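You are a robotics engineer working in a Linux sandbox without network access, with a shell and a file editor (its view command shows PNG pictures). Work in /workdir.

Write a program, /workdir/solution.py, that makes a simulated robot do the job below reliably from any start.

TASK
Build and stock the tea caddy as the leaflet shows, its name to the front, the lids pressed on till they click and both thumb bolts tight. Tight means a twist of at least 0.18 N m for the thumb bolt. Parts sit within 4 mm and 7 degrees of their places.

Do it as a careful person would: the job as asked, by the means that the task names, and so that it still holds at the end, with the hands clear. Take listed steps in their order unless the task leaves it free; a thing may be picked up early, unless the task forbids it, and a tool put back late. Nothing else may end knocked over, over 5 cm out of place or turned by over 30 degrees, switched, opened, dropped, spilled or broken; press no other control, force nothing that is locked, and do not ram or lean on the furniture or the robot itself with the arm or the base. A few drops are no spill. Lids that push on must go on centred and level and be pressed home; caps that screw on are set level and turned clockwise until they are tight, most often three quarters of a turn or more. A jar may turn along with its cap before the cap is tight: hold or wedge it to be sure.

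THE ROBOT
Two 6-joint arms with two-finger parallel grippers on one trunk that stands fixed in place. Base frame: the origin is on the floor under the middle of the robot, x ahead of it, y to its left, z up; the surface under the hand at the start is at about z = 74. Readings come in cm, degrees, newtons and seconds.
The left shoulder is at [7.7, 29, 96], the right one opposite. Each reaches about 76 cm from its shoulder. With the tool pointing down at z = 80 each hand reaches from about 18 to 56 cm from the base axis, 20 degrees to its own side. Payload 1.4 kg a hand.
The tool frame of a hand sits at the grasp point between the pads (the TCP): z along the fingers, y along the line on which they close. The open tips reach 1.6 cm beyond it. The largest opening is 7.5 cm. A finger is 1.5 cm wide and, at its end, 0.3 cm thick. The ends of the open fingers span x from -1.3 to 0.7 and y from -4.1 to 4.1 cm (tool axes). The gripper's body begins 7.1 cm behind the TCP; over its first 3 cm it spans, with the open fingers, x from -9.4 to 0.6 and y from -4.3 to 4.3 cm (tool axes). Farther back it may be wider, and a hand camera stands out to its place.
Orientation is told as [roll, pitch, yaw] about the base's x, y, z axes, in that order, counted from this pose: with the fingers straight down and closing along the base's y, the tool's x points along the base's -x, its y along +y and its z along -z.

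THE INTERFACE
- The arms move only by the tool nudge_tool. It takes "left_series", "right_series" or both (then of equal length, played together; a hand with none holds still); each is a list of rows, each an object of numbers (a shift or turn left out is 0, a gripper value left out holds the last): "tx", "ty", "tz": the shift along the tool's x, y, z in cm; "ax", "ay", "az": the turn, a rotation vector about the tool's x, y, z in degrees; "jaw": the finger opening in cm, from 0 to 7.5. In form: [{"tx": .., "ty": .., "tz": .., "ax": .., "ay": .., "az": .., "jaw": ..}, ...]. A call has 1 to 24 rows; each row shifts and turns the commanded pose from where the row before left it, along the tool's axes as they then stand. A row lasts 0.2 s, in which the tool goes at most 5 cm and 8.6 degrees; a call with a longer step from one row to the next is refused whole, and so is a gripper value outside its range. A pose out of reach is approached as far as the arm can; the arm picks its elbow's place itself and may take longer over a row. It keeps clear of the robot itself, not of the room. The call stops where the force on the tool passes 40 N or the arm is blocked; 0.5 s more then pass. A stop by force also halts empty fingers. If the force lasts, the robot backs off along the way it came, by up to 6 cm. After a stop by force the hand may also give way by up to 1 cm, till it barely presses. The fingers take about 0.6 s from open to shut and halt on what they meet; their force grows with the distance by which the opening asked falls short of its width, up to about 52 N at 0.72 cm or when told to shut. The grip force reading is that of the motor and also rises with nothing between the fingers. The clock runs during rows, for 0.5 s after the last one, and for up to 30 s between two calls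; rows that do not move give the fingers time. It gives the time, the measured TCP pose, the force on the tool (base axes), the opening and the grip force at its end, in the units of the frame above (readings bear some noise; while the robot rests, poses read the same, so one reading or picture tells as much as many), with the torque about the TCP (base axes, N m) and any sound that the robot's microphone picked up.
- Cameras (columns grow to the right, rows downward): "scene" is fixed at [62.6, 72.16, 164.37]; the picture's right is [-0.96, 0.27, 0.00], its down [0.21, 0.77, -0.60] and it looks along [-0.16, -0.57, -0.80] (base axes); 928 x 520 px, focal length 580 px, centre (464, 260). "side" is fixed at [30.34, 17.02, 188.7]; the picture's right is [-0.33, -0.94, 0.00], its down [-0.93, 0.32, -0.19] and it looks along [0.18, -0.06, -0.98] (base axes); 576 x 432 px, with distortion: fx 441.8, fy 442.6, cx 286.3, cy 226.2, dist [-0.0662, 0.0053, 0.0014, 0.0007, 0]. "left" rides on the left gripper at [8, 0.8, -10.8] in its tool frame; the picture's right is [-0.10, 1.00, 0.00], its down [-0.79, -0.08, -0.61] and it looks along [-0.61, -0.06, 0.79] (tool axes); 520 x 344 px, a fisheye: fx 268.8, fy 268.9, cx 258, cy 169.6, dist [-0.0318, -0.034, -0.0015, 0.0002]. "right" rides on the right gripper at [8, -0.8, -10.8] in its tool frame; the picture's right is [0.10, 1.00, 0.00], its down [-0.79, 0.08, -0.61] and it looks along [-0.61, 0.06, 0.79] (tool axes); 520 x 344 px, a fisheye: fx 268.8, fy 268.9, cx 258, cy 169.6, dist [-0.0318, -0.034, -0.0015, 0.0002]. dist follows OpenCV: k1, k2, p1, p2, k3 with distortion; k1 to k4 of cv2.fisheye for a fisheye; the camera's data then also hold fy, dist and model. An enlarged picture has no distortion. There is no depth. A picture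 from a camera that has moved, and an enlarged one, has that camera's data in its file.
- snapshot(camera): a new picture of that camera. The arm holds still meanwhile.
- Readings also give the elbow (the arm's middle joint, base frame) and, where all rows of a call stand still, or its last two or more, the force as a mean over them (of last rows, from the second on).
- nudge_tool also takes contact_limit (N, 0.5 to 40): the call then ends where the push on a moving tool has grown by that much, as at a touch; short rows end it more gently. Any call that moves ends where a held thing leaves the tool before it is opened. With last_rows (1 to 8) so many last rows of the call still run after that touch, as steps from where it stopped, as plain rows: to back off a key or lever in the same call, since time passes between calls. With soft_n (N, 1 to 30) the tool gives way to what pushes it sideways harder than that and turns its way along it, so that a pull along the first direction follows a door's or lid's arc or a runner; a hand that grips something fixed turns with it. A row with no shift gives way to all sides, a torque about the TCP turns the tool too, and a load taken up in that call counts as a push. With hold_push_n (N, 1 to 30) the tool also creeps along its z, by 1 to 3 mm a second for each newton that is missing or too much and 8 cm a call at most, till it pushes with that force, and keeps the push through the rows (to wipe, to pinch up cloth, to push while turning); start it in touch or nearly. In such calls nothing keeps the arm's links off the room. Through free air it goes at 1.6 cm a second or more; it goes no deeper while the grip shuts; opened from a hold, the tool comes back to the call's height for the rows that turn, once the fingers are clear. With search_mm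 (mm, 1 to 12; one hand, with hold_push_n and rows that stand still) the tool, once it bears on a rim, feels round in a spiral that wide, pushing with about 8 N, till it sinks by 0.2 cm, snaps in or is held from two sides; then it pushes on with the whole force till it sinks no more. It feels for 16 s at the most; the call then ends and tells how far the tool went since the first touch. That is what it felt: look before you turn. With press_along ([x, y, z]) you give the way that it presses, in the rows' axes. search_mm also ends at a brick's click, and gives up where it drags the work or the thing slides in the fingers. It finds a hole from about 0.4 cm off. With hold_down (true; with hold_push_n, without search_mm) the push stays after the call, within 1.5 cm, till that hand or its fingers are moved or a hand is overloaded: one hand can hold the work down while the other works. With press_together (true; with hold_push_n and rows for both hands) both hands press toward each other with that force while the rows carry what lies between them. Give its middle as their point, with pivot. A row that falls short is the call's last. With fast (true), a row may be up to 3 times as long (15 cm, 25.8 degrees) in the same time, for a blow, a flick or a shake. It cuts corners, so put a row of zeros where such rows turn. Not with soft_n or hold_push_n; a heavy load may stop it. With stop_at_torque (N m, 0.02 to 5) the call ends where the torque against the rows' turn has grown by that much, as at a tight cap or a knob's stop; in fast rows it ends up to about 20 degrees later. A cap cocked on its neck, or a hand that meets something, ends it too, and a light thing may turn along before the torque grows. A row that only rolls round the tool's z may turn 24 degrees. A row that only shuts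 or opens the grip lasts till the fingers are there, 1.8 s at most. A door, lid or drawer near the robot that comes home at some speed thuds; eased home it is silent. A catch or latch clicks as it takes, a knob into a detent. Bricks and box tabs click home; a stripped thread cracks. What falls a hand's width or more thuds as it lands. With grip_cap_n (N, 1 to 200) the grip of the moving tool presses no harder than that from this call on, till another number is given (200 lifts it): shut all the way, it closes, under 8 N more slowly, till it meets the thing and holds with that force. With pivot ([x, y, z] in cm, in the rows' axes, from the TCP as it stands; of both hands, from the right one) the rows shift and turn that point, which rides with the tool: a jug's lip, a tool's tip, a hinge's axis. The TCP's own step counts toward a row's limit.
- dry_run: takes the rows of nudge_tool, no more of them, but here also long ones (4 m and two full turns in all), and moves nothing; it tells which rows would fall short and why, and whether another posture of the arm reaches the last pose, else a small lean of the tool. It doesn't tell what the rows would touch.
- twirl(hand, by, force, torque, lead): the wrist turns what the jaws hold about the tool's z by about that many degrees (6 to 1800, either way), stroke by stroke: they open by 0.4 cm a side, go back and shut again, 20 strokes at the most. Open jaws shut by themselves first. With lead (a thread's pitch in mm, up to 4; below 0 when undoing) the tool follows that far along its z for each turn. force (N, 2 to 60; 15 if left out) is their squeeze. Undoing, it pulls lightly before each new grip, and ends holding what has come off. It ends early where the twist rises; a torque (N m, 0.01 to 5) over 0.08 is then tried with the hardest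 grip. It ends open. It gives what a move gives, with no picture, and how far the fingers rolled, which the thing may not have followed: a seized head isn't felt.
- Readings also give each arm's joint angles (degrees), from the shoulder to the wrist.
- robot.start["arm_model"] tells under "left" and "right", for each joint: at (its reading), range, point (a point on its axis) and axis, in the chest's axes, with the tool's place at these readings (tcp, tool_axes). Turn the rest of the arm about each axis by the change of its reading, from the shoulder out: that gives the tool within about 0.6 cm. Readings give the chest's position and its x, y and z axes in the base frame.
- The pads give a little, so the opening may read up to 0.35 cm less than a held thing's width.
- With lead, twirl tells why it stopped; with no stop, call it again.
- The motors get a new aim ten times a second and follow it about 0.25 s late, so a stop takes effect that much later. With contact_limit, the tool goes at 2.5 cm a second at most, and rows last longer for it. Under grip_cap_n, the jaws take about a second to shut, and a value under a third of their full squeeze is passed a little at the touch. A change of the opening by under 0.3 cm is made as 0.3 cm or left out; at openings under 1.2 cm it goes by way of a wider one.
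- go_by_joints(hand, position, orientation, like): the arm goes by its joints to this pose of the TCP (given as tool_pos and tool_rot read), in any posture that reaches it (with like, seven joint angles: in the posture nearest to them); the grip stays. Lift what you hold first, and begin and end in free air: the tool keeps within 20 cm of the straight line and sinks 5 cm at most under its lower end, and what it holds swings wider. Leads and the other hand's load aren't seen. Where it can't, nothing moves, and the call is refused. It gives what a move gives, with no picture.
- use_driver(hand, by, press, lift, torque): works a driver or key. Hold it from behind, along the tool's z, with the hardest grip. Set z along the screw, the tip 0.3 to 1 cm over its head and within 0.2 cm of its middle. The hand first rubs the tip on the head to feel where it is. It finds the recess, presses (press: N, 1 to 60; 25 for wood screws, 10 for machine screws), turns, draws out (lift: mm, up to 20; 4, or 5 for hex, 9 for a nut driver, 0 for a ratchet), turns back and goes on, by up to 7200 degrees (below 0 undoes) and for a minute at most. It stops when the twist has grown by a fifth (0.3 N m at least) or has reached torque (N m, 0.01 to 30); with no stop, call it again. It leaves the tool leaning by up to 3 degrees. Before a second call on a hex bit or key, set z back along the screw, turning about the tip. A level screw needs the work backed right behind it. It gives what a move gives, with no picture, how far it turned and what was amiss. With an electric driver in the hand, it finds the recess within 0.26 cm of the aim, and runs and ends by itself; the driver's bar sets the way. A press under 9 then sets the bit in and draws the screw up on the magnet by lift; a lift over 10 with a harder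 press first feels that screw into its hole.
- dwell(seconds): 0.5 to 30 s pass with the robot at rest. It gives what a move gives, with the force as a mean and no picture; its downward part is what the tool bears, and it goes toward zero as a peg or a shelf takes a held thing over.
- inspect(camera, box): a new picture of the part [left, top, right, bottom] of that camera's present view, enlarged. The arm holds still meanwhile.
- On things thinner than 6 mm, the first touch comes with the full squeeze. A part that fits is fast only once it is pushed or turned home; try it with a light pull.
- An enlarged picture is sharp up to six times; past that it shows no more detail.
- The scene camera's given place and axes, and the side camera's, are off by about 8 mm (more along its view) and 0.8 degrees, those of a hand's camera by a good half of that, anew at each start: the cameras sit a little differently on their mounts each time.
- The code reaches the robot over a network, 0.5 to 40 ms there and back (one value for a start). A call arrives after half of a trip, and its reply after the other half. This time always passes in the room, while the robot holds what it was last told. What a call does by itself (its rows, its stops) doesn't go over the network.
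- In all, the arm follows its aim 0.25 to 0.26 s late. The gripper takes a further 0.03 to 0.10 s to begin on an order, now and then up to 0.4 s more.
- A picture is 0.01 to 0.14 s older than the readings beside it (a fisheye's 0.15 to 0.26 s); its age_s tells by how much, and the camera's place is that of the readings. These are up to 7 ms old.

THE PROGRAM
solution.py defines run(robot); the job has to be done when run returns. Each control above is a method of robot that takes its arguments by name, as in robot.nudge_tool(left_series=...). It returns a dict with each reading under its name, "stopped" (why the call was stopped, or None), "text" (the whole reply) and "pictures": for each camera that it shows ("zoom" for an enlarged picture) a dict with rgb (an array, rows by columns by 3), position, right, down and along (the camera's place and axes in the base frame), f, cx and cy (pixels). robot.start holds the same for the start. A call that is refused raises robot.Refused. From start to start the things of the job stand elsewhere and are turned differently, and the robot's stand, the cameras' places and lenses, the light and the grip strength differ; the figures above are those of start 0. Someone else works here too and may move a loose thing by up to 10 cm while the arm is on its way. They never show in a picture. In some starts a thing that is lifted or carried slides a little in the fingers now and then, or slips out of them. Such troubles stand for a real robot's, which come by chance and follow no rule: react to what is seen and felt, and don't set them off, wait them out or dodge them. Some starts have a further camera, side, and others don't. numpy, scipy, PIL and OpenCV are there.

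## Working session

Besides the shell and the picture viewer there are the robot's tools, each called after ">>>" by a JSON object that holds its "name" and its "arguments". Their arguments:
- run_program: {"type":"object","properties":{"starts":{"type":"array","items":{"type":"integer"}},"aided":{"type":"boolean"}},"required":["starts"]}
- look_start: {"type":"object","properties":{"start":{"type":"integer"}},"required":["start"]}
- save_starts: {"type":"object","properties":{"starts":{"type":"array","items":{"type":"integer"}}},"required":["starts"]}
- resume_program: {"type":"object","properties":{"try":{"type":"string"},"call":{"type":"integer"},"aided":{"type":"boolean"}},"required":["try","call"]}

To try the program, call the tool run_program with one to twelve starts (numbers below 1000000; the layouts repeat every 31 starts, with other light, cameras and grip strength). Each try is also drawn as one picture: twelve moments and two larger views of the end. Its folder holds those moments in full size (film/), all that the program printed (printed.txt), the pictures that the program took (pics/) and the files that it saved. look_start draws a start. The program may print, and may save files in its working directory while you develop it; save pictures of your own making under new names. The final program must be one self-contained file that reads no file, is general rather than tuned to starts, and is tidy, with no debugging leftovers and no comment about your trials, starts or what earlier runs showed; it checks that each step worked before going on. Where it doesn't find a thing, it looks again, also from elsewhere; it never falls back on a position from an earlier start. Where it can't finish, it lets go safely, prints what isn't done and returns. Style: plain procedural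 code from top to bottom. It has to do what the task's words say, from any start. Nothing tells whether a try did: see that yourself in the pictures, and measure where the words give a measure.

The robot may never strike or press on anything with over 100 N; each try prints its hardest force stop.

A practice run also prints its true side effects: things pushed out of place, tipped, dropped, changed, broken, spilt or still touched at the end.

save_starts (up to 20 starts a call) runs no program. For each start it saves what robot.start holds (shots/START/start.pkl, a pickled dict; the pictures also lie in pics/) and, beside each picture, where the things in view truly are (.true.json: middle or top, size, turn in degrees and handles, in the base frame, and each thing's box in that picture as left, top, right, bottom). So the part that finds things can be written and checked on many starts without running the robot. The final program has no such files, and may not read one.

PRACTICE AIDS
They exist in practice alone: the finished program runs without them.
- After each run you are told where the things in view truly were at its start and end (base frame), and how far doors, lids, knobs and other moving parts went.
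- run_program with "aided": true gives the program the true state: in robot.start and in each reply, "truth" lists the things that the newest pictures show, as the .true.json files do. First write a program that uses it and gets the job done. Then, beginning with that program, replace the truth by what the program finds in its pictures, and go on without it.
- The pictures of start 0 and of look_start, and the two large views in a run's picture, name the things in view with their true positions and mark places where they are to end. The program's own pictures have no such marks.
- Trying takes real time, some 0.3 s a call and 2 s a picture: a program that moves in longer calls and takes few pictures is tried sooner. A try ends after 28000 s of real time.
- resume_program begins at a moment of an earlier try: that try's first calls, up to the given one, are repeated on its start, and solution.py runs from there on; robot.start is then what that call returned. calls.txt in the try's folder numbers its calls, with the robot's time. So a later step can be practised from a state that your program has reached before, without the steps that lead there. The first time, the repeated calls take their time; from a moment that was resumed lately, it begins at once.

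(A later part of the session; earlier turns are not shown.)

```bash
cd /workdir; cat src/a_head.py src/b_shapes.py
```

```text
"""Builds and stocks the tea caddy.

Every part is tracked by fitting the edges of its model to the pictures. One filter holds the poses of the parts
together with the errors of the arms and cameras, so each picture also calibrates the robot. Units: cm and degrees.
"""
import functools
import itertools

import cv2
import numpy as np
from scipy.spatial import ConvexHull
from scipy.spatial.transform import Rotation

TABLE = 74.0
UP = np.array([0.0, 0.0, 1.0])
SIDE = {"left": 1, "right": -1}
OTHER = {"left": "right", "right": "left"}
STATE = {}


# ---------------------------------------------------------------- geometry

def rot(v):
    return cv2.Rodrigues(np.radians(np.array(v, float)))[0]


def rvec(R):
    return Rotation.from_matrix(R).as_rotvec(degrees=True)


def frame(p=(0, 0, 0), R=np.eye(3)):
    T = np.eye(4)
    T[:3, :3], T[:3, 3] = R, p
    return T


def inv(T):
    return frame(-T[:3, :3].T @ T[:3, 3], T[:3, :3].T)


def spin(yaw, p=(0, 0, 0)):
    return frame(p, rot([0, 0, yaw]))


def raised(T, height):
    return frame(height * UP) @ T


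def screw(x):
    return frame(x[:3], rot(x[3:]))


def between(A, B):
    """The shift and turn from A to B, in A's axes."""
    D = inv(A) @ B
    return np.r_[D[:3, 3], rvec(D[:3, :3])]


def adjoint(T):
    """Turns a small motion in T's own axes into one in the axes that T is given in."""
    A = np.kron(np.eye(2), T[:3, :3])
    A[:3, 3:] = np.radians(np.cross(T[:3, 3], T[:3, :3].T).T)
    return A


def carry(T, P):
    return np.asarray(P, float) @ T[:3, :3].T + T[:3, 3]


def norm(v):
    return np.linalg.norm(v, axis=-1)


def unit(v):
    return v / np.maximum(norm(v), 1e-9)[..., None]


def wrap(angle, period=360):
    return (angle + period / 2) % period - period / 2


def heading(v):
    return np.degrees(np.arctan2(v[1], v[0]))


def lean(T):
    return np.degrees(np.arccos(np.clip(T[2, 2], -1, 1)))


def tool(p, yaw=0, tilt=0, roll=0):
    """A tool pose: fingers down, then tilted forward about the closing line, then turned."""
    return frame(p, rot([0, 0, yaw]) @ rot([0, -tilt, 0]) @ rot([roll, 0, 0]) @ np.diag([-1, 1, -1]))


def tool_angles(T):
    yaw, pitch, roll = Rotation.from_matrix(T[:3, :3] @ np.diag([-1, 1, -1])).as_euler("ZYX", degrees=True)
    return yaw, -pitch, roll


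# ---------------------------------------------------------------- arm kinematics

FOOT = np.array([6.0, 30.0, 96.0])
UPPER_ARM, FOREARM, WRIST, ELBOW_KINK = 26.4, 25.225, 7.4, 13.77
WRIST_TO_TCP = np.array([4.4, 0.0, 16.63])
LOWEST = np.array([-100.0, -60, 17, -87, 3, -117])
HIGHEST = np.array([120.0, 116, 160, 87, 177, 117])


def mirror(T, side):
    M = np.diag([1, SIDE[side], 1, 1])
    return M @ T @ M


def linkage(q):
    """The left arm's shoulder, elbow and two wrist points, and the tool's pose, for these joint angles."""
    turn, pitch, sway, roll = np.radians([-q[0], 90 - q[1] - q[2] - q[3], q[4] - 90, q[5]])
    out, across = np.array([np.cos(turn), np.sin(turn), 0]), np.array([-np.sin(turn), np.cos(turn), 0])
    slopes = np.r_[0, np.radians([90 - q[1], 90 + ELBOW_KINK - q[1] - q[2]]), pitch][:, None]
    ways = out * np.cos(slopes) + UP * np.sin(slopes)
    points = FOOT + np.cumsum(ways * [[2], [UPPER_ARM], [FOREARM], [WRIST]], axis=0)
    z = ways[3] * np.cos(sway) + across * np.sin(sway)
    x, y = out * np.sin(pitch) - UP * np.cos(pitch), across * np.cos(sway) - ways[3] * np.sin(sway)
    R = np.array([x * np.cos(roll) - y * np.sin(roll), x * np.sin(roll) + y * np.cos(roll), z]).T
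    return points, frame(points[3] + R @ WRIST_TO_TCP, R)


def forward(q, side):
    return mirror(linkage(q)[1], side)


def inverse(T, side):
    T = mirror(T, side)
    x, z = T[:3, 0], T[:3, 2]
    wrist = T[:3, 3] - T[:3, :3] @ WRIST_TO_TCP - FOOT
    turn = np.arctan2(wrist[1], wrist[0])
    out, across = np.array([np.cos(turn), np.sin(turn), 0]), np.array([-np.sin(turn), np.cos(turn), 0])
    pitch, sway = np.arctan2(z[2], z @ out), np.arcsin(np.clip(z @ across, -1, 1))
    u, v = wrist @ out - 2 - WRIST * np.cos(pitch), wrist[2] - WRIST * np.sin(pitch)
    bend = np.arccos(np.clip((u * u + v * v - UPPER_ARM ** 2 - FOREARM ** 2) / (2 * UPPER_ARM * FOREARM), -1, 1))
    rise = np.arctan2(v, u) + np.arctan2(FOREARM * np.sin(bend), UPPER_ARM + FOREARM * np.cos(bend))
    x0 = out * np.sin(pitch) - UP * np.cos(pitch)
    y0 = across * np.cos(sway) - (out * np.cos(pitch) + UP * np.sin(pitch)) * np.sin(sway)
    q = np.degrees([-turn, -rise, bend, rise - bend - pitch, sway, np.arctan2(-x @ y0, x @ x0)])
    return wrap(q + [0, 90, ELBOW_KINK, -ELBOW_KINK, 90, 0])


def gravity_load(q):
    """About how hard the arm's weight bends each joint."""
    upper, fore, pitch, sway = np.radians(
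        [90 - q[1], 90 + ELBOW_KINK - q[1] - q[2], 90 - q[1] - q[2] - q[3], q[4] - 90])
    wrist = (1 + np.cos(sway)) / 2 * np.cos(pitch)
    elbow = 0.6 * np.cos(fore) + wrist / 4
    return np.array([0, np.cos(upper) + elbow, elbow, wrist, np.sin(sway) * np.sin(pitch), 0])


def footing(side, errors):
    foot = frame(FOOT * [1, SIDE[side], 1])
    return foot @ screw(errors[12:18]) @ inv(foot)


def true_pose(side, q, errors):
    """Where the tool really is at these readings, given joint offsets, sag, and errors of the foot and the tool."""
    bent = q + errors[:6] + errors[6:12] * gravity_load(q)
    return footing(side, errors) @ forward(bent, side) @ screw(errors[18:])


def joints_for(hand, T):
    """The joint readings at which the hand is really at T."""
    side, errors = hand["side"], hand["on"]["errors"]
    q = bent = inverse(inv(footing(side, errors)) @ T @ inv(screw(errors[18:]) @ hand["local"]), side)
    for _ in range(3):
        q = bent - errors[:6] - errors[6:12] * gravity_load(q)
    return q


def joint_room(q):
    return min((q - LOWEST).min(), (HIGHEST - q).min())


# ---------------------------------------------------------------- models of the parts

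COLOUR = {
    "walnut": (0.5, 0.36, 0.28), "beech": (1.05, 0.86, 0.58), "slate": (0.42, 0.46, 0.53),
    "gold": (0.56, 0.44, 0.14), "steel": (0.45, 0.45, 0.47), "hole": (0.12, 0.09, 0.08),
    "finger": (0.22, 0.23, 0.25), "knob": (0.52, 0.41, 0.35), "label": (1.15, 1.15, 1.1), "unknown": (np.nan,) * 3,
    "sugar": (1.16, 1.15, 1.15), "coffee": (0.56, 0.38, 0.27), "creamer": (0.35, 0.56, 0.94),
    "cocoa": (1.06, 0.62, 0.26), "black tea": (0.58, 0.5, 0.86), "green tea": (0.42, 0.68, 0.45),
    "camomile": (1.1, 0.9, 0.4), "beaker": (1.06, 0.5, 0.47), "inside": (0.42, 0.12, 0.1), "tea": (0.6, 0.6, 0.58),
}
CARTONS = ("sugar", "coffee", "creamer", "cocoa")
TINS = ("black tea", "green tea", "camomile")
FLOOR, RIM, PITCH, SOCKET, SOCKET_FLOOR = 1.2, 4.0, 5.8, 14.2, 2.8
TIN_HEIGHT, POST_HEIGHT, BAR_HEIGHT, BOLT_LENGTH = 7.4, 9.6, 2.0, 12.35
BAR_LEVEL, BAR_RECESS, THREAD_LEVEL = 11.8, 0.6, 2.4
# The holders that parts come in, the parts' places in them, and how deep they sit there.
HOLDERS = {
    "long divider": ("long rack", [frame((0, 0, 0.4))], 0.6),
    "short divider": ("short rack", [spin(90, (x, 0, 0.4)) for x in (-4.2, 0, 4.2)], 0.6),
    "post": ("stand", [frame((x, 0, 0.4)) for x in (-2.8, 2.8)], 2.6),
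    "bolt": ("stand", [frame((x, 5.5, 0.4)) for x in (-3, 3)], 9.6),
}
# Sections of a finger from its tip back: z, the two edges in x, and the thickness.
FINGER = ((1.65, -0.58, 0.53, 0.29), (0.3, -1.8, 0.67, 0.43), (-1.2, -2.75, 0.67, 0.7), (-3.2, -4.0, 0.72, 1.47),
          (-6.3, -8.5, 0.85, 2.5))


def block(x0, x1, y0, y1, z0, z1, colour, edges=True):
    low, high = np.sort([[x0, x1], [y0, y1], [z0, z1]]).T
    corners = np.array(list(itertools.product(*zip(low, high))), float)
    lines = [corners[[i, i | b]] for i in range(8) for b in (1, 2, 4) if edges and not i & b]
    return dict(normals=np.r_[np.eye(3), -np.eye(3)], limits=np.r_[high, -low], radius=0, colour=colour,
                lines=lines, rounds=[], corners=corners)


def drum(radius, z0, z1, colour, x=0, y=0, edges=True):
    corners = np.array(list(itertools.product((x - radius, x + radius), (y - radius, y + radius), (z0, z1))))
    return dict(normals=np.array([UP, -UP]), limits=np.array([z1, -z0]), radius=radius, centre=np.array([x, y]),
                colour=colour, lines=[], rounds=[(x, y, radius, z0, z1)] if edges else [], corners=corners)


def wedge(corners, colour, lines=()):
    corners = np.array(corners, float)
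    planes = np.unique(ConvexHull(corners).equations.round(6), axis=0)
    return dict(normals=planes[:, :3], limits=-planes[:, 3], radius=0, colour=colour,
                lines=[corners[list(line)] for line in lines], rounds=[], corners=corners)


def shape(solids, symmetry=180):
    """Convex solids in one frame; symmetry is the turn about z after which it looks the same (0 if round)."""
    corners = np.vstack([s["corners"] for s in solids])
    return dict(solids=solids, low=corners.min(0), high=corners.max(0), symmetry=symmetry,
                lines=np.array([line for s in solids for line in s["lines"]]).reshape(-1, 2, 3),
                rounds=[r for s in solids for r in s["rounds"]])


def tray_shape():
    solids = [block(-11.85, 11.85, -6.05, 6.05, 0, FLOOR, "walnut", False)]
    near, far = SOCKET - 1.14, SOCKET + 1.14
    for i in (-1, 1):
        solids += [block(-11.85, 11.85, i * 6.05, i * 6.65, 0, RIM, "walnut"),
                   block(i * 11.85, i * near, -6.65, 6.65, 0, RIM, "walnut"),
                   block(i * far, i * 16.5, -6.65, 6.65, 0, RIM, "walnut"),
                   block(i * near, i * far, -1.14, 1.14, 0, SOCKET_FLOOR, "walnut"),
                   drum(0.33, SOCKET_FLOOR, SOCKET_FLOOR + 0.01, "hole", i * SOCKET)]
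        for j in (-1, 1):
            solids += [block(i * near, i * far, j * 1.14, j * 6.65, 0, RIM, "walnut"),
                       block(i * 11.35, i * 11.85, j * 0.32, j * 6.05, FLOOR, RIM, "walnut"),
                       block(i * 0.32, i * (PITCH - 0.32), j * 5.55, j * 6.05, FLOOR, RIM, "walnut"),
                       block(i * (PITCH + 0.32), i * 11.85, j * 5.55, j * 6.05, FLOOR, RIM, "walnut")]
    return shape(solids)


def part_shapes():
    teeth = [(i * a, i * b) for i in (-1, 1) for a, b in ((0.3, PITCH - 0.3), (PITCH + 0.3, 11.8))]
    shapes = {
        "tray": tray_shape(),
        "long divider": shape([block(-11.8, 11.8, -0.25, 0.25, 0, 1.4, "beech")]
                              + [block(a, b, -0.25, 0.25, 1.4, 2.8, "beech") for a, b in teeth]),
        "short divider": shape([block(-6, 6, -0.25, 0.25, 1.4, 2.8, "beech")]
                               + [block(i * 0.3, i * 6, -0.25, 0.25, 0, 1.4, "beech") for i in (-1, 1)]),
        "long rack": shape([block(-12.45, 12.45, -1.6, 1.6, 0, 1, "slate")]),
        "short rack": shape([block(-6, 6, -6.8, 6.8, 0, 1, "slate")]),
        "stand": shape([block(-4.75, 4.75, y0, y1, 0, top, "slate")
                        for y0, y1, top in ((-2.5, 2, 3), (2, 4, 1), (4, 7, 10))], 360),
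        "post": shape([block(-1.1, 1.1, -1.1, 1.1, 0, POST_HEIGHT, "beech"),
                       drum(0.34, POST_HEIGHT, POST_HEIGHT + 0.01, "hole")], 90),
        "bar": shape([block(-16.2, 16.2, -1.7, 1.7, 0, BAR_HEIGHT, "walnut")]
                     + [drum(0.35, BAR_HEIGHT, BAR_HEIGHT + 0.01, "hole", i * SOCKET) for i in (-1, 1)]),
        "bolt": shape([drum(1.31, BOLT_LENGTH + 0.42, BOLT_LENGTH + 1.3, "gold"),
                       drum(0.82, BOLT_LENGTH, BOLT_LENGTH + 0.42, "gold"), drum(0.25, 0, BOLT_LENGTH, "steel")], 0),
        "lid": shape([drum(2.55, 0.65, 0.9, "gold"), drum(0.9, 1.1, 2.4, "knob"), drum(2.15, 0, 0.65, "gold"),
                      drum(2.35, 0.9, 1.1, "gold", edges=False)], 0),
        "beaker": shape([drum(2.55, 0, TIN_HEIGHT, "beaker"), drum(2.2, TIN_HEIGHT, TIN_HEIGHT + 0.01, "inside")], 0),
    }
    for kind in CARTONS:
        shapes[kind] = shape([block(-2.55, 2.55, -2.55, 2.55, 0, 4.6, kind)], 90)
    for kind in TINS:
        shapes[kind] = shape([drum(2.55, 0, TIN_HEIGHT, kind), drum(2.56, 4.5, 6.15, "label"),
                              drum(2.25, TIN_HEIGHT, TIN_HEIGHT + 0.01, "tea", edges=False)], 0)
    return shapes


def finger_section(section, opening, sign, grow=0.0):
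    z, back, front, thick = section
    inner, z = opening / 2 - min(grow, 0.05), z + grow
    return [(x, sign * (inner + y), z) for x, y in ((back - grow, 0), (front + grow, 0),
                                                    (front + grow, thick + 2 * grow), (back - grow, 0.3 + 2 * grow))]


def finger_shape(opening):
    sides, tip = [(i, i + 4) for i in range(4)], [(i, (i + 1) % 4) for i in range(4)]
    return shape([wedge(finger_section(a, opening, sign) + finger_section(b, opening, sign), "finger",
                        sides + (tip if a is FINGER[0] else []))
                  for sign in (-1, 1) for a, b in zip(FINGER[:3], FINGER[1:])])


def gripper_shape(opening):
    """The gripper, a little oversize, as something that hides other things."""
    solids = [wedge(finger_section(a, opening, sign, 0.12) + finger_section(b, opening, sign, 0.12), "unknown")
              for sign in (-1, 1) for a, b in ((FINGER[0], FINGER[2]), (FINGER[2], FINGER[4]))]
    return shape(solids + [block(-9.8, 1.2, -5, 5, -10.3, -5.9, "unknown", False),
                           block(-10, -0.6, -3.8, 3.8, -20, -10.3, "unknown", False),
                           block(6, 10, -2.8, 2.8, -13.5, -8.8, "unknown", False),
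                           block(-1, 6, -1.4, 1.4, -13.5, -11.2, "unknown", False)])


SHAPES = part_shapes()
# The plate of the robot's stand, which overhangs the table's edge.
PLATE = dict(T=np.eye(4), shape=shape([block(-8, 16.5, -43, 43, 81.5, 85.7, "unknown", False)]))
LINKS = [shape([drum(radius, -radius, length + radius, "unknown", edges=False)])
         for radius, length in ((5.5, UPPER_ARM), (4.5, FOREARM), (4.5, WRIST))]
```

```bash
cd /workdir; cat src/c_vision.py src/d_belief.py
```

```text
# ---------------------------------------------------------------- pictures and edges

def white_of(rgb):
    """The colour of the table top, which fills much of a whole picture."""
    pixels = rgb[::4, ::4].reshape(-1, 3).astype(np.float32)
    level = pixels.sum(1)
    low, high = np.percentile(level, [65, 92])
    return np.median(pixels[(level >= low) & (level <= high)], axis=0) + 1


def given_pose(picture):
    u, _, vt = np.linalg.svd(np.c_[picture["right"], picture["down"], picture["along"]])
    return frame(picture["position"], u @ vt)


def make_view(picture, camera):
    light = cv2.GaussianBlur((picture["rgb"] / camera["white"]).astype(np.float32) ** 2, (0, 0), 0.7)
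    return dict(camera=camera, light=light, image=np.sqrt(light), lens=picture.get("model"), dist=picture.get("dist"),
                focal=np.array([picture["f"], picture.get("fy", picture["f"])]),
                centre=np.array([picture["cx"], picture["cy"]]) - 0.5, slopes={})


def project(view, P):
    T, k = view["camera"]["T"], view["dist"]
    Q = (np.asarray(P, float) - T[:3, 3]) @ T[:3, :3]
    if view["lens"] == "fisheye":
        r = np.maximum(np.hypot(Q[..., 0], Q[..., 1]), 1e-9)
        t = np.minimum(np.arctan2(r, Q[..., 2]), 1.35)
        s = t * t
        xy = Q[..., :2] * (t * (1 + s * (k[0] + s * (k[1] + s * (k[2] + s * k[3])))) / r)[..., None]
    else:
        xy = Q[..., :2] / np.maximum(Q[..., 2:], 1e-3)
        if k is not None:
            x, y = xy[..., 0], xy[..., 1]
            s = np.minimum(x * x + y * y, 3)
            g = 1 + s * (k[0] + s * (k[1] + s * k[4]))
            xy = np.stack([x * g + 2 * k[2] * x * y + k[3] * (s + 2 * x * x),
                           y * g + k[2] * (s + 2 * y * y) + 2 * k[3] * x * y], -1)
    return xy * view["focal"] + view["centre"]


def in_picture(view, uv, margin=3):
    height, width = view["image"].shape[:2]
    inside = ((uv > margin) & (uv < np.array([width, height]) - 1 - margin)).all(-1)
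    return inside & (norm(uv - view["centre"]) < 0.48 * width - margin) if view["lens"] == "fisheye" else inside


def sample(image, uv):
    return cv2.remap(image, uv.astype(np.float32), None, cv2.INTER_LINEAR, borderMode=cv2.BORDER_REPLICATE)


def first_hits(solid, eye, rays):
    """How far each ray goes to a convex solid (infinite if it misses), and the normal there."""
    along = solid["normals"] @ rays.T
    along[np.abs(along) < 1e-9] = 1e-9
    t = (solid["limits"] - solid["normals"] @ eye)[:, None] / along
    entries = np.where(along < 0, t, -1e9)
    enter, leave = entries.max(0), np.where(along > 0, t, 1e9).min(0)
    normal = solid["normals"][entries.argmax(0)]
    if solid["radius"]:
        e, flat = eye[:2] - solid["centre"], rays[:, :2]
        a, b = (flat ** 2).sum(1), flat @ e
        root = b * b - a * (e @ e - solid["radius"] ** 2)
        half = np.sqrt(np.maximum(root, 0))
        wall = (-b - half) / a
        leave = np.where(root > 0, np.minimum(leave, (-b + half) / a), -1e9)
        outward = np.c_[(e + flat * wall[:, None]) / solid["radius"], 0 * wall]
        normal, enter = np.where((wall > enter)[:, None], outward, normal), np.maximum(enter, wall)
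    return np.where((enter < leave) & (enter > 0), enter, np.inf), normal


def cast(scene, eye, rays):
    """Depth, shaded colour and place in the scene's list of what each ray meets first."""
    depth = np.where(rays[:, 2] < -1e-3, (TABLE - eye[2]) / np.minimum(rays[:, 2], -1e-3), 1e4)
    colour, owner = np.ones((len(rays), 3)), np.full(len(rays), -1)
    for number, thing in enumerate(scene):
        R, model = thing["T"][:3, :3], thing["shape"]
        origin, own = (eye - thing["T"][:3, 3]) @ R, rays @ R
        own[np.abs(own) < 1e-9] = 1e-9
        if thing["T"][2, 3] < TABLE + 0.2 and model["high"][2] > 1.5:
            ground = origin + own * depth[:, None]
            shade = 0.25 * np.exp(-norm(ground - np.clip(ground, model["low"], model["high"])) / 2.5)
            colour[owner < 0] *= 1 - shade[owner < 0, None]
        a, b = (model["low"] - 1e-3 - origin) / own, (model["high"] + 1e-3 - origin) / own
        near = np.flatnonzero(np.maximum(np.minimum(a, b).max(1), 0) < np.maximum(a, b).min(1))
        for solid in model["solids"] if len(near) else ():
            far, normal = first_hits(solid, origin, own[near])
            hit = far < depth[near]
            k = near[hit]
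            depth[k], owner[k] = far[hit], number
            colour[k] = np.outer(0.7 + 0.3 * normal[hit] @ R[2], COLOUR[solid["colour"]])
    return depth, colour, owner


def outline(model, eye, gap):
    """Points on a shape's edges, with their directions, in the shape's frame."""
    points, ways, lines = [np.zeros((0, 3))], [np.zeros((0, 3))], list(model["lines"])
    for x, y, r, z0, z1 in model["rounds"]:
        a = np.linspace(0, 2 * np.pi, int(np.clip(6.3 * r / gap, 10, 90)), endpoint=False)
        for z in (z0, z1):
            points.append(np.c_[x + r * np.cos(a), y + r * np.sin(a), z + 0 * a])
            ways.append(np.c_[-np.sin(a), np.cos(a), 0 * a])
        e = eye[:2] - (x, y)
        spread = np.arccos(min(1, r / max(norm(e), 1e-6)))
        for a in np.arctan2(e[1], e[0]) + np.array([-spread, spread]):
            lines.append([[x + r * np.cos(a), y + r * np.sin(a), z] for z in (z0, z1)])
    lines = np.array(lines)
    count = np.round(norm(lines[:, 1] - lines[:, 0]) / gap + 0.2).astype(int)
    k = np.repeat(np.arange(len(count)), count)
    t = (np.arange(len(k)) - np.repeat(np.cumsum(count) - count, count) + 0.5) / count[k]
    along = lines[k, 1] - lines[k, 0]
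    return np.vstack(points + [lines[k, 0] + along * t[:, None]]), np.vstack(ways + [unit(along)])


def edges(view, things, scene):
    """The edges of these things that the view should show, with the step of colour across each."""
    eye, focal = view["camera"]["T"][:3, 3], view["focal"][0]
    parts = []
    for number, thing in enumerate(things):
        T, model = thing["T"], thing["shape"]
        origin = carry(inv(T), eye)
        far = max(norm(origin - (model["low"] + model["high"]) / 2), 10)
        points, ways = outline(model, origin, min(6 * far / focal, 1.0))
        parts.append((points, carry(T, points), ways @ T[:3, :3].T, np.full(len(points), number)))
    local, P, ways, who = [np.concatenate(column) for column in zip(*parts)]
    far, rays = norm(P - eye), unit(P - eye)
    across = np.cross(rays, ways)
    k = np.flatnonzero(in_picture(view, project(view, P)) & (norm(across) > 0.25))
    k = k[cast(scene, eye, rays[k])[0] > far[k] - 0.05]
    pixel = unit(across[k]) / focal
    seen = cast(scene, eye, np.vstack([rays[k] + s * pixel for s in (-2.6, -0.7, 0.7, 2.6)]))[1].reshape(4, -1, 3)
    step, clutter = seen[2] - seen[1], norm(seen[0] - seen[1]) + norm(seen[3] - seen[2])
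    keep = (norm(step) > 0.07) & np.isfinite(clutter)
    k, step, clutter, pixel = k[keep], step[keep], clutter[keep], pixel[keep]
    uv = project(view, P[k])
    normal = unit(project(view, P[k] + 0.01 * ways[k]) - uv)[:, ::-1] * (1, -1)
    normal *= np.sign((normal * (project(view, eye + rays[k] + pixel) - uv)).sum(1))[:, None]
    hue = step - 0.5 * step.mean(1, keepdims=True)
    weight = np.minimum(norm(step) / 0.5, 1) * norm(across[k]) * np.where(clutter > 0.3 * norm(step), 0.35, 1)
    # Between two pale greys, shadows decide which side is the brighter.
    either = (seen[1:3, keep].min((0, 2)) > 0.7) & (np.ptp(seen[1:3, keep], axis=2).max(0) < 0.08)
    return dict(local=local[k], who=who[k], uv=uv, normal=normal, weight=weight, either=either,
                level=seen[1:3, keep].mean((0, 2)), probe=hue / (hue * step).sum(1)[:, None])


def match(view, found, span):
    """The offset in pixels from each edge to the best fitting step in the picture, and how sure that is."""
    offsets, along = np.arange(-span - 2, span + 3), found["normal"][:, ::-1] * (1, -1)
    light = sum(sample(view["light"], (found["uv"] + s * along)[:, None] + offsets[:, None] * found["normal"][:, None])
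                for s in (-1.7, 0, 1.7)) / 3
    level = np.sqrt(light).mean(1, keepdims=True) + 0.01
    light = light / (2 * level) * np.clip(found["level"][:, None, None] / level.mean(2, keepdims=True), 1, 1.8)
    steps = ((light[:, 2:] - light[:, :-2]) * found["probe"][:, None]).sum(2)
    steps = np.where(found["either"][:, None], np.abs(steps), steps)
    middle, offsets = steps[:, 1:-1], offsets[2:-2]
    peak = (middle >= steps[:, :-2]) & (middle > steps[:, 2:]) & (middle > 0.08)
    score = peak * np.minimum(middle, 0.6) * np.exp(-0.5 * (offsets / (0.6 * span + 0.5)) ** 2)
    i, j = np.arange(len(score)), score.argmax(1)
    a, b, c = steps[i, j], steps[i, j + 1], steps[i, j + 2]
    fine = np.clip(0.5 * (a - c) / np.minimum(a - 2 * b + c, -1e-6), -0.5, 0.5)
    return offsets[j] + fine, peak[i, j] * np.clip(b / 0.3, 0, 1)


def agreement(view, found, P, blur):
    """For each placing P of the edge points, how well the blurred picture bears them out (0 to 1)."""
    if blur not in view["slopes"]:
        image = cv2.GaussianBlur(view["image"], (0, 0), blur)
        view["slopes"][blur] = [cv2.Sobel(image, cv2.CV_32F, a, 1 - a) * float(0.31 * np.hypot(blur, 1))
                                for a in (1, 0)]
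    uv, normal = project(view, P), found["normal"]
    gx, gy = [np.einsum("snc,nc->sn", sample(g, uv), found["probe"].astype(np.float32)) for g in view["slopes"][blur]]
    across, along = gx * normal[:, 0] + gy * normal[:, 1], np.abs(gx * normal[:, 1] - gy * normal[:, 0])
    across = np.where(found["either"], np.maximum(across, -0.7 * across), across)
    return np.clip((across - 0.7 * along) / 0.6, 0, 1) @ found["weight"] / found["weight"].sum()


def thinned(found, most):
    total = np.cumsum(found["weight"])
    k = np.unique(np.searchsorted(total, (np.arange(most) + 0.5) / most * total[-1]))
    return {name: column[k] for name, column in found.items()}


def edge_points(things, found):
    T = np.array([thing["T"] for thing in things])[found["who"]]
    return np.einsum("nij,nj->ni", T[:, :3, :3], found["local"]) + T[:, :3, 3]


# ---------------------------------------------------------------- the filter: where everything is, and how surely

ARM_DOUBT = np.r_[[2.5] * 6, 0, [1.0] * 4, 0, [0.7] * 3, [0.7] * 3, [0.08] * 3, [0.5] * 3]
VIEW_DOUBT = np.array([0.3, 0.3, 0.3, 0.5, 0.5, 0.5])
HAND_DOUBT = np.array([0.1, 0.1, 0.1, 0.22, 0.22, 0.22])


def new_body(kind, local, on=None, size=6, **more):
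    """Adds something with a pose to the filter. It rides on another body, or stands in the room."""
    first = len(STATE["drift"])
    STATE["cov"], STATE["drift"] = np.pad(STATE["cov"], (0, size)), np.pad(STATE["drift"], (0, size))
    body = dict(kind=kind, local=local, on=on, rows=slice(first, first + size), **more)
    STATE["bodies"].append(body)
    refresh()
    return body


def refresh():
    """Works out each body's pose in the room, and how that moves with the filter's numbers."""
    done = set()

    def update(body):
        if id(body) in done:
            return
        done.add(id(body))
        parent = body["on"]
        if parent:
            update(parent)
        if "errors" in body:
            body["local"] = true_pose(body["side"], body["q"], body["errors"])
        body["T"] = parent["T"] @ body["local"] if parent else body["local"]
        body["moves"] = parent["moves"].copy() if parent else np.zeros((6, len(STATE["drift"])))
        body["moves"][:, body["rows"]] = adjoint(body["T"]) @ body.get("effects", np.eye(6))

    for body in STATE["bodies"]:
        update(body)


def loosen(body, doubt, about=None):
    """Adds doubt about a body's pose: shifts and turns in the axes of the pose about (its own if left out)."""
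    A = np.diag(doubt) if about is None else adjoint(inv(body["T"]) @ about) * doubt
    STATE["cov"][body["rows"], body["rows"]] += A @ A.T


def put(body, T, on, doubt, about=None):
    """Forgets what was known of a body and sets it anew."""
    body["on"], body["local"] = on, inv(on["T"]) @ T if on else T
    STATE["cov"][body["rows"]] = 0
    STATE["cov"][:, body["rows"]] = 0
    refresh()
    loosen(body, doubt, about)


def sliding(shift, turn):
    """The doubt about something that stands on a level surface."""
    return np.array([shift, shift, 0, 0, 0, turn])


def advance(step):
    for body in STATE["bodies"]:
        if "errors" in body:
            body["errors"] = body["errors"] + step[body["rows"]]
        else:
            body["local"] = body["local"] @ screw(step[body["rows"]])
    STATE["drift"] = STATE["drift"] + step
    refresh()


def remember():
    return STATE["cov"].copy(), STATE["drift"], [dict(body) for body in STATE["bodies"]]


def recall(memory):
    STATE["cov"], STATE["drift"] = memory[0].copy(), memory[1]
    for body, copy in zip(STATE["bodies"], memory[2]):
        body.update(copy)


def seek(views, things, scene):
    """Tries poses of the things (as one piece) in the views, as far as the doubt goes, and takes the best."""
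    shown = [(view, edges(view, things, scene)) for view in views]
    shown = [(view, thinned(found, 160)) for view, found in shown if len(found["uv"]) >= 10]
    if not shown:
        return
    points = [edge_points(things, found) for _, found in shown]
    middle = points[0].mean(0)
    link = adjoint(frame(-middle)) @ (things[0]["moves"] - shown[0][0]["camera"]["moves"])
    values, axes = np.linalg.eigh(link @ STATE["cov"] @ link.T)
    sigmas = np.sqrt(np.maximum(values, 1e-10))
    random = np.random.default_rng(0)

    def placings(P, X):
        motion = (X * sigmas) @ axes.T
        turned = (P - middle) @ Rotation.from_rotvec(motion[:, 3:], degrees=True).as_matrix().transpose(0, 2, 1)
        return turned + middle + motion[:, None, :3]

    reach = [norm(np.median(norm(project(view, placings(P, np.eye(6))) - project(view, P)), axis=1))
             for (view, _), P in zip(shown, points)]
    if max(reach) < 2:
        return
    X, width = 1.25 * random.normal(size=(2500, 6)), 0.5
    for _ in range(5):
        score = np.mean([agreement(view, found, placings(P, X), int(np.clip(round(0.5 * width * pixels), 1, 6)))
                         for (view, found), P, pixels in zip(shown, points, reach)], axis=0)
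        best = X[np.argsort(0.006 * (X ** 2).sum(1) - score)[:25]]
        X = np.vstack([best, np.repeat(best, 24, axis=0) + 0.6 * width * random.normal(size=(600, 6))])
        width *= 0.62
    advance(STATE["cov"] @ link.T @ axes @ (best[0] / sigmas))


def fit(views, things, scene, spans=(6, 4, 3)):
    """Brings the models' edges onto the pictures' and updates the filter.

    Gives for each view and thing the weight of the edges that were borne out, and of all that should show: of all
    edges, and of those that tell the thing's place along its own x.
    """
    size = len(STATE["drift"])
    tally, information = np.zeros((2, len(views), len(things), 2)), np.zeros((size, size))
    for span in spans:
        matched = []
        for number, view in enumerate(views):
            found = edges(view, things, scene)
            if len(found["uv"]):
                matched.append((number, view, found, *match(view, found, span)))
        for _ in range(3):
            information, pull = np.zeros((size, size)), np.zeros(size)
            for number, view, found, offset, sure in matched:
                P, normal, who = edge_points(things, found), found["normal"], found["who"]
                uv = project(view, P)
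                miss = offset - ((uv - found["uv"]) * normal).sum(1)
                slope = np.stack([((project(view, P + 0.01 * a) - uv) * normal).sum(1) * 100 for a in np.eye(3)], 1)
                noise = np.hypot(0.5, 0.025 * norm(slope))
                weight = found["weight"] * sure / (2 * noise) ** 2
                weight = weight / (1 + (miss / np.maximum(1.3 * noise, span / 3)) ** 2) ** 2
                rows = np.c_[slope, np.radians(np.cross(P, slope))]
                for i in np.unique(who):
                    mine, link = who == i, things[i]["moves"] - view["camera"]["moves"]
                    information += link.T @ (rows[mine].T @ (rows[mine] * weight[mine, None])) @ link
                    pull += link.T @ (rows[mine].T @ (weight * miss)[mine])
                borne = found["weight"] * sure * (np.abs(miss) < 2.2 * noise)
                endwise = (unit(slope) * np.array([thing["T"][:3, 0] for thing in things])[who]).sum(1) ** 2
                tally[:, number] = [np.c_[np.bincount(who, w, len(things)), np.bincount(who, w * endwise, len(things))]
                                    for w in (borne, found["weight"])]
            gain = np.linalg.solve(np.eye(size) + STATE["cov"] @ information, STATE["cov"])
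            advance(gain @ (pull + information @ STATE["drift"]) - STATE["drift"])
    if information.any():
        STATE["cov"] = (gain + gain.T) / 2
    STATE["drift"] = np.zeros(size)
    return tally


def support(tally):
    """The share of the edges that were borne out; less where the things' ends were not."""
    borne, due = tally.reshape(2, -1, 2).sum(1)
    return min(borne[0] / max(due[0], 1e-6), (borne[1] + 1) / (due[1] + 1) + 0.15)


def arm_bodies(hand):
    """The gripper and the arm's links, as things that can be in the way."""
    points = linkage(hand["on"]["q"])[0] * [1, SIDE[hand["side"]], 1]
    bodies = [hand]
    for model, a, b in zip(LINKS, points, points[1:]):
        z = unit(b - a)
        x = unit(np.cross(z, [-a[1] + FOOT[1] * SIDE[hand["side"]], a[0] - FOOT[0], 0]))
        bodies.append(dict(T=frame(a, np.c_[x, np.cross(z, x), z]), shape=model))
    return bodies


def known(but=()):
    return [thing for thing in STATE["things"] if thing["known"] and not any(thing is other for other in but)]


def whole_scene(but=()):
    return known(but) + [PLATE] + [body for hand in STATE["hands"].values() for body in arm_bodies(hand)]


def things_of(kind):
    return [thing for thing in STATE["things"] if thing["kind"] == kind]


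def call(name, **arguments):
    """Calls the robot, and notes its readings and what it heard."""
    reply = getattr(STATE["robot"], name)(**arguments)
    STATE["heard"] += " ".join(line for line in reply["text"].split("\n") if line.startswith("heard"))
    if name not in ("snapshot", "inspect"):
        take_readings(reply)
    return reply


def take_readings(reply):
    STATE["reply"] = reply
    for side, hand in STATE["hands"].items():
        roll, pitch, yaw = reply[side + "_tool_rot"]
        arm = hand["on"]
        arm["read"] = tool(reply[side + "_tool_pos"], yaw, -pitch, roll)
        q = inverse(arm["read"], side)
        if np.abs(q - arm["q"]).max() > 0.5:
            T = true_pose(side, q, arm["errors"])
            arm["effects"] = np.array([between(T, true_pose(side, q, arm["errors"] + 0.01 * a)) * 100
                                       for a in np.eye(len(ARM_DOUBT))]).T
        # What the arm's model leaves unexplained changes as the arm moves on.
        kept, rows = np.exp(-norm(q - arm["q"]) / 25), hand["rows"]
        hand["local"], arm["q"] = screw(kept * between(np.eye(4), hand["local"])), q
        STATE["cov"][rows] *= kept
        STATE["cov"][:, rows] *= kept
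        loosen(hand, HAND_DOUBT * np.sqrt(1 - kept ** 2))
        if abs(reply[side + "_opening"] - hand["opening"]) > 0.03:
            hand["opening"] = reply[side + "_opening"]
            hand["shape"] = gripper_shape(hand["opening"])
    refresh()


def set_up(robot):
    STATE.clear()
    STATE.update(robot=robot, heard="", bodies=[], things=[], hands={}, cameras={}, cov=np.zeros((0, 0)), drift=np.zeros(0))
    for side in SIDE:
        size = len(ARM_DOUBT)
        arm = new_body("arm", np.eye(4), size=size, side=side, q=np.zeros(6), errors=np.zeros(size),
                       effects=np.zeros((6, size)))
        loosen(arm, ARM_DOUBT)
        STATE["hands"][side] = new_body("hand", np.eye(4), arm, side=side, opening=-1, holds=None)
    take_readings(robot.start)
    for hand in STATE["hands"].values():
        hand.update(aim=hand["on"]["read"], adrift=True, parked=False)
    for name, picture in robot.start["pictures"].items():
        hand = STATE["hands"].get(name)
        mount = new_body("mount", inv(hand["T"]) @ given_pose(picture) if hand else given_pose(picture), hand)
        loosen(mount, np.repeat([0.45, 0.35] if hand else [0.9, 0.8], 3) * [1, 1, 1 if hand else 1.6, 1, 1, 1])
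        camera = new_body("camera", np.eye(4), mount, white=white_of(picture["rgb"]), placed=False)
        camera["whole"] = make_view(picture, camera)
        STATE["cameras"][name] = camera
    counts = {"short divider": 3, "lid": 3, "post": 2, "bolt": 2}
    for kind, model in SHAPES.items():
        for _ in range(counts.get(kind, 1)):
            STATE["things"].append(new_body(kind, np.eye(4), shape=model, known=False, lost=False, done=False,
                                            sunk=HOLDERS[kind][2] if kind in HOLDERS else 0))
    for kind, (holder, places, _) in HOLDERS.items():
        for thing, place in zip(things_of(kind), places):
            thing.update(on=things_of(holder)[0], local=place)


def take_view(name, focus=None):
    """A new picture; with focus (some points), an enlarged one of these, or None if they are out of sight."""
    camera = STATE["cameras"][name]
    # Seen from afar, the things are never quite where the hands found them: such a view gets some freedom of its own.
    middle = np.array([45, 10, TABLE]) if focus is None else focus.mean(0)
    put(camera, camera["on"]["T"], camera["on"], VIEW_DOUBT * (focus is not None or name not in SIDE), frame(middle))
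    if focus is None:
        camera["whole"] = make_view(call("snapshot", camera=name)["pictures"][name], camera)
        return camera["whole"]
    uv = project(camera["whole"], focus)
    if not in_picture(camera["whole"], uv.mean(0), 12):
        return None
    middle, half = (uv.min(0) + uv.max(0)) / 2, np.maximum(np.ptp(uv, axis=0) / 2 + 6, 40)
    size = camera["whole"]["image"].shape[1::-1]
    box = np.r_[np.maximum(middle - half, 0), np.minimum(middle + half, size)]
    return make_view(call("inspect", camera=name, box=[int(v) for v in box])["pictures"]["zoom"], camera)
```

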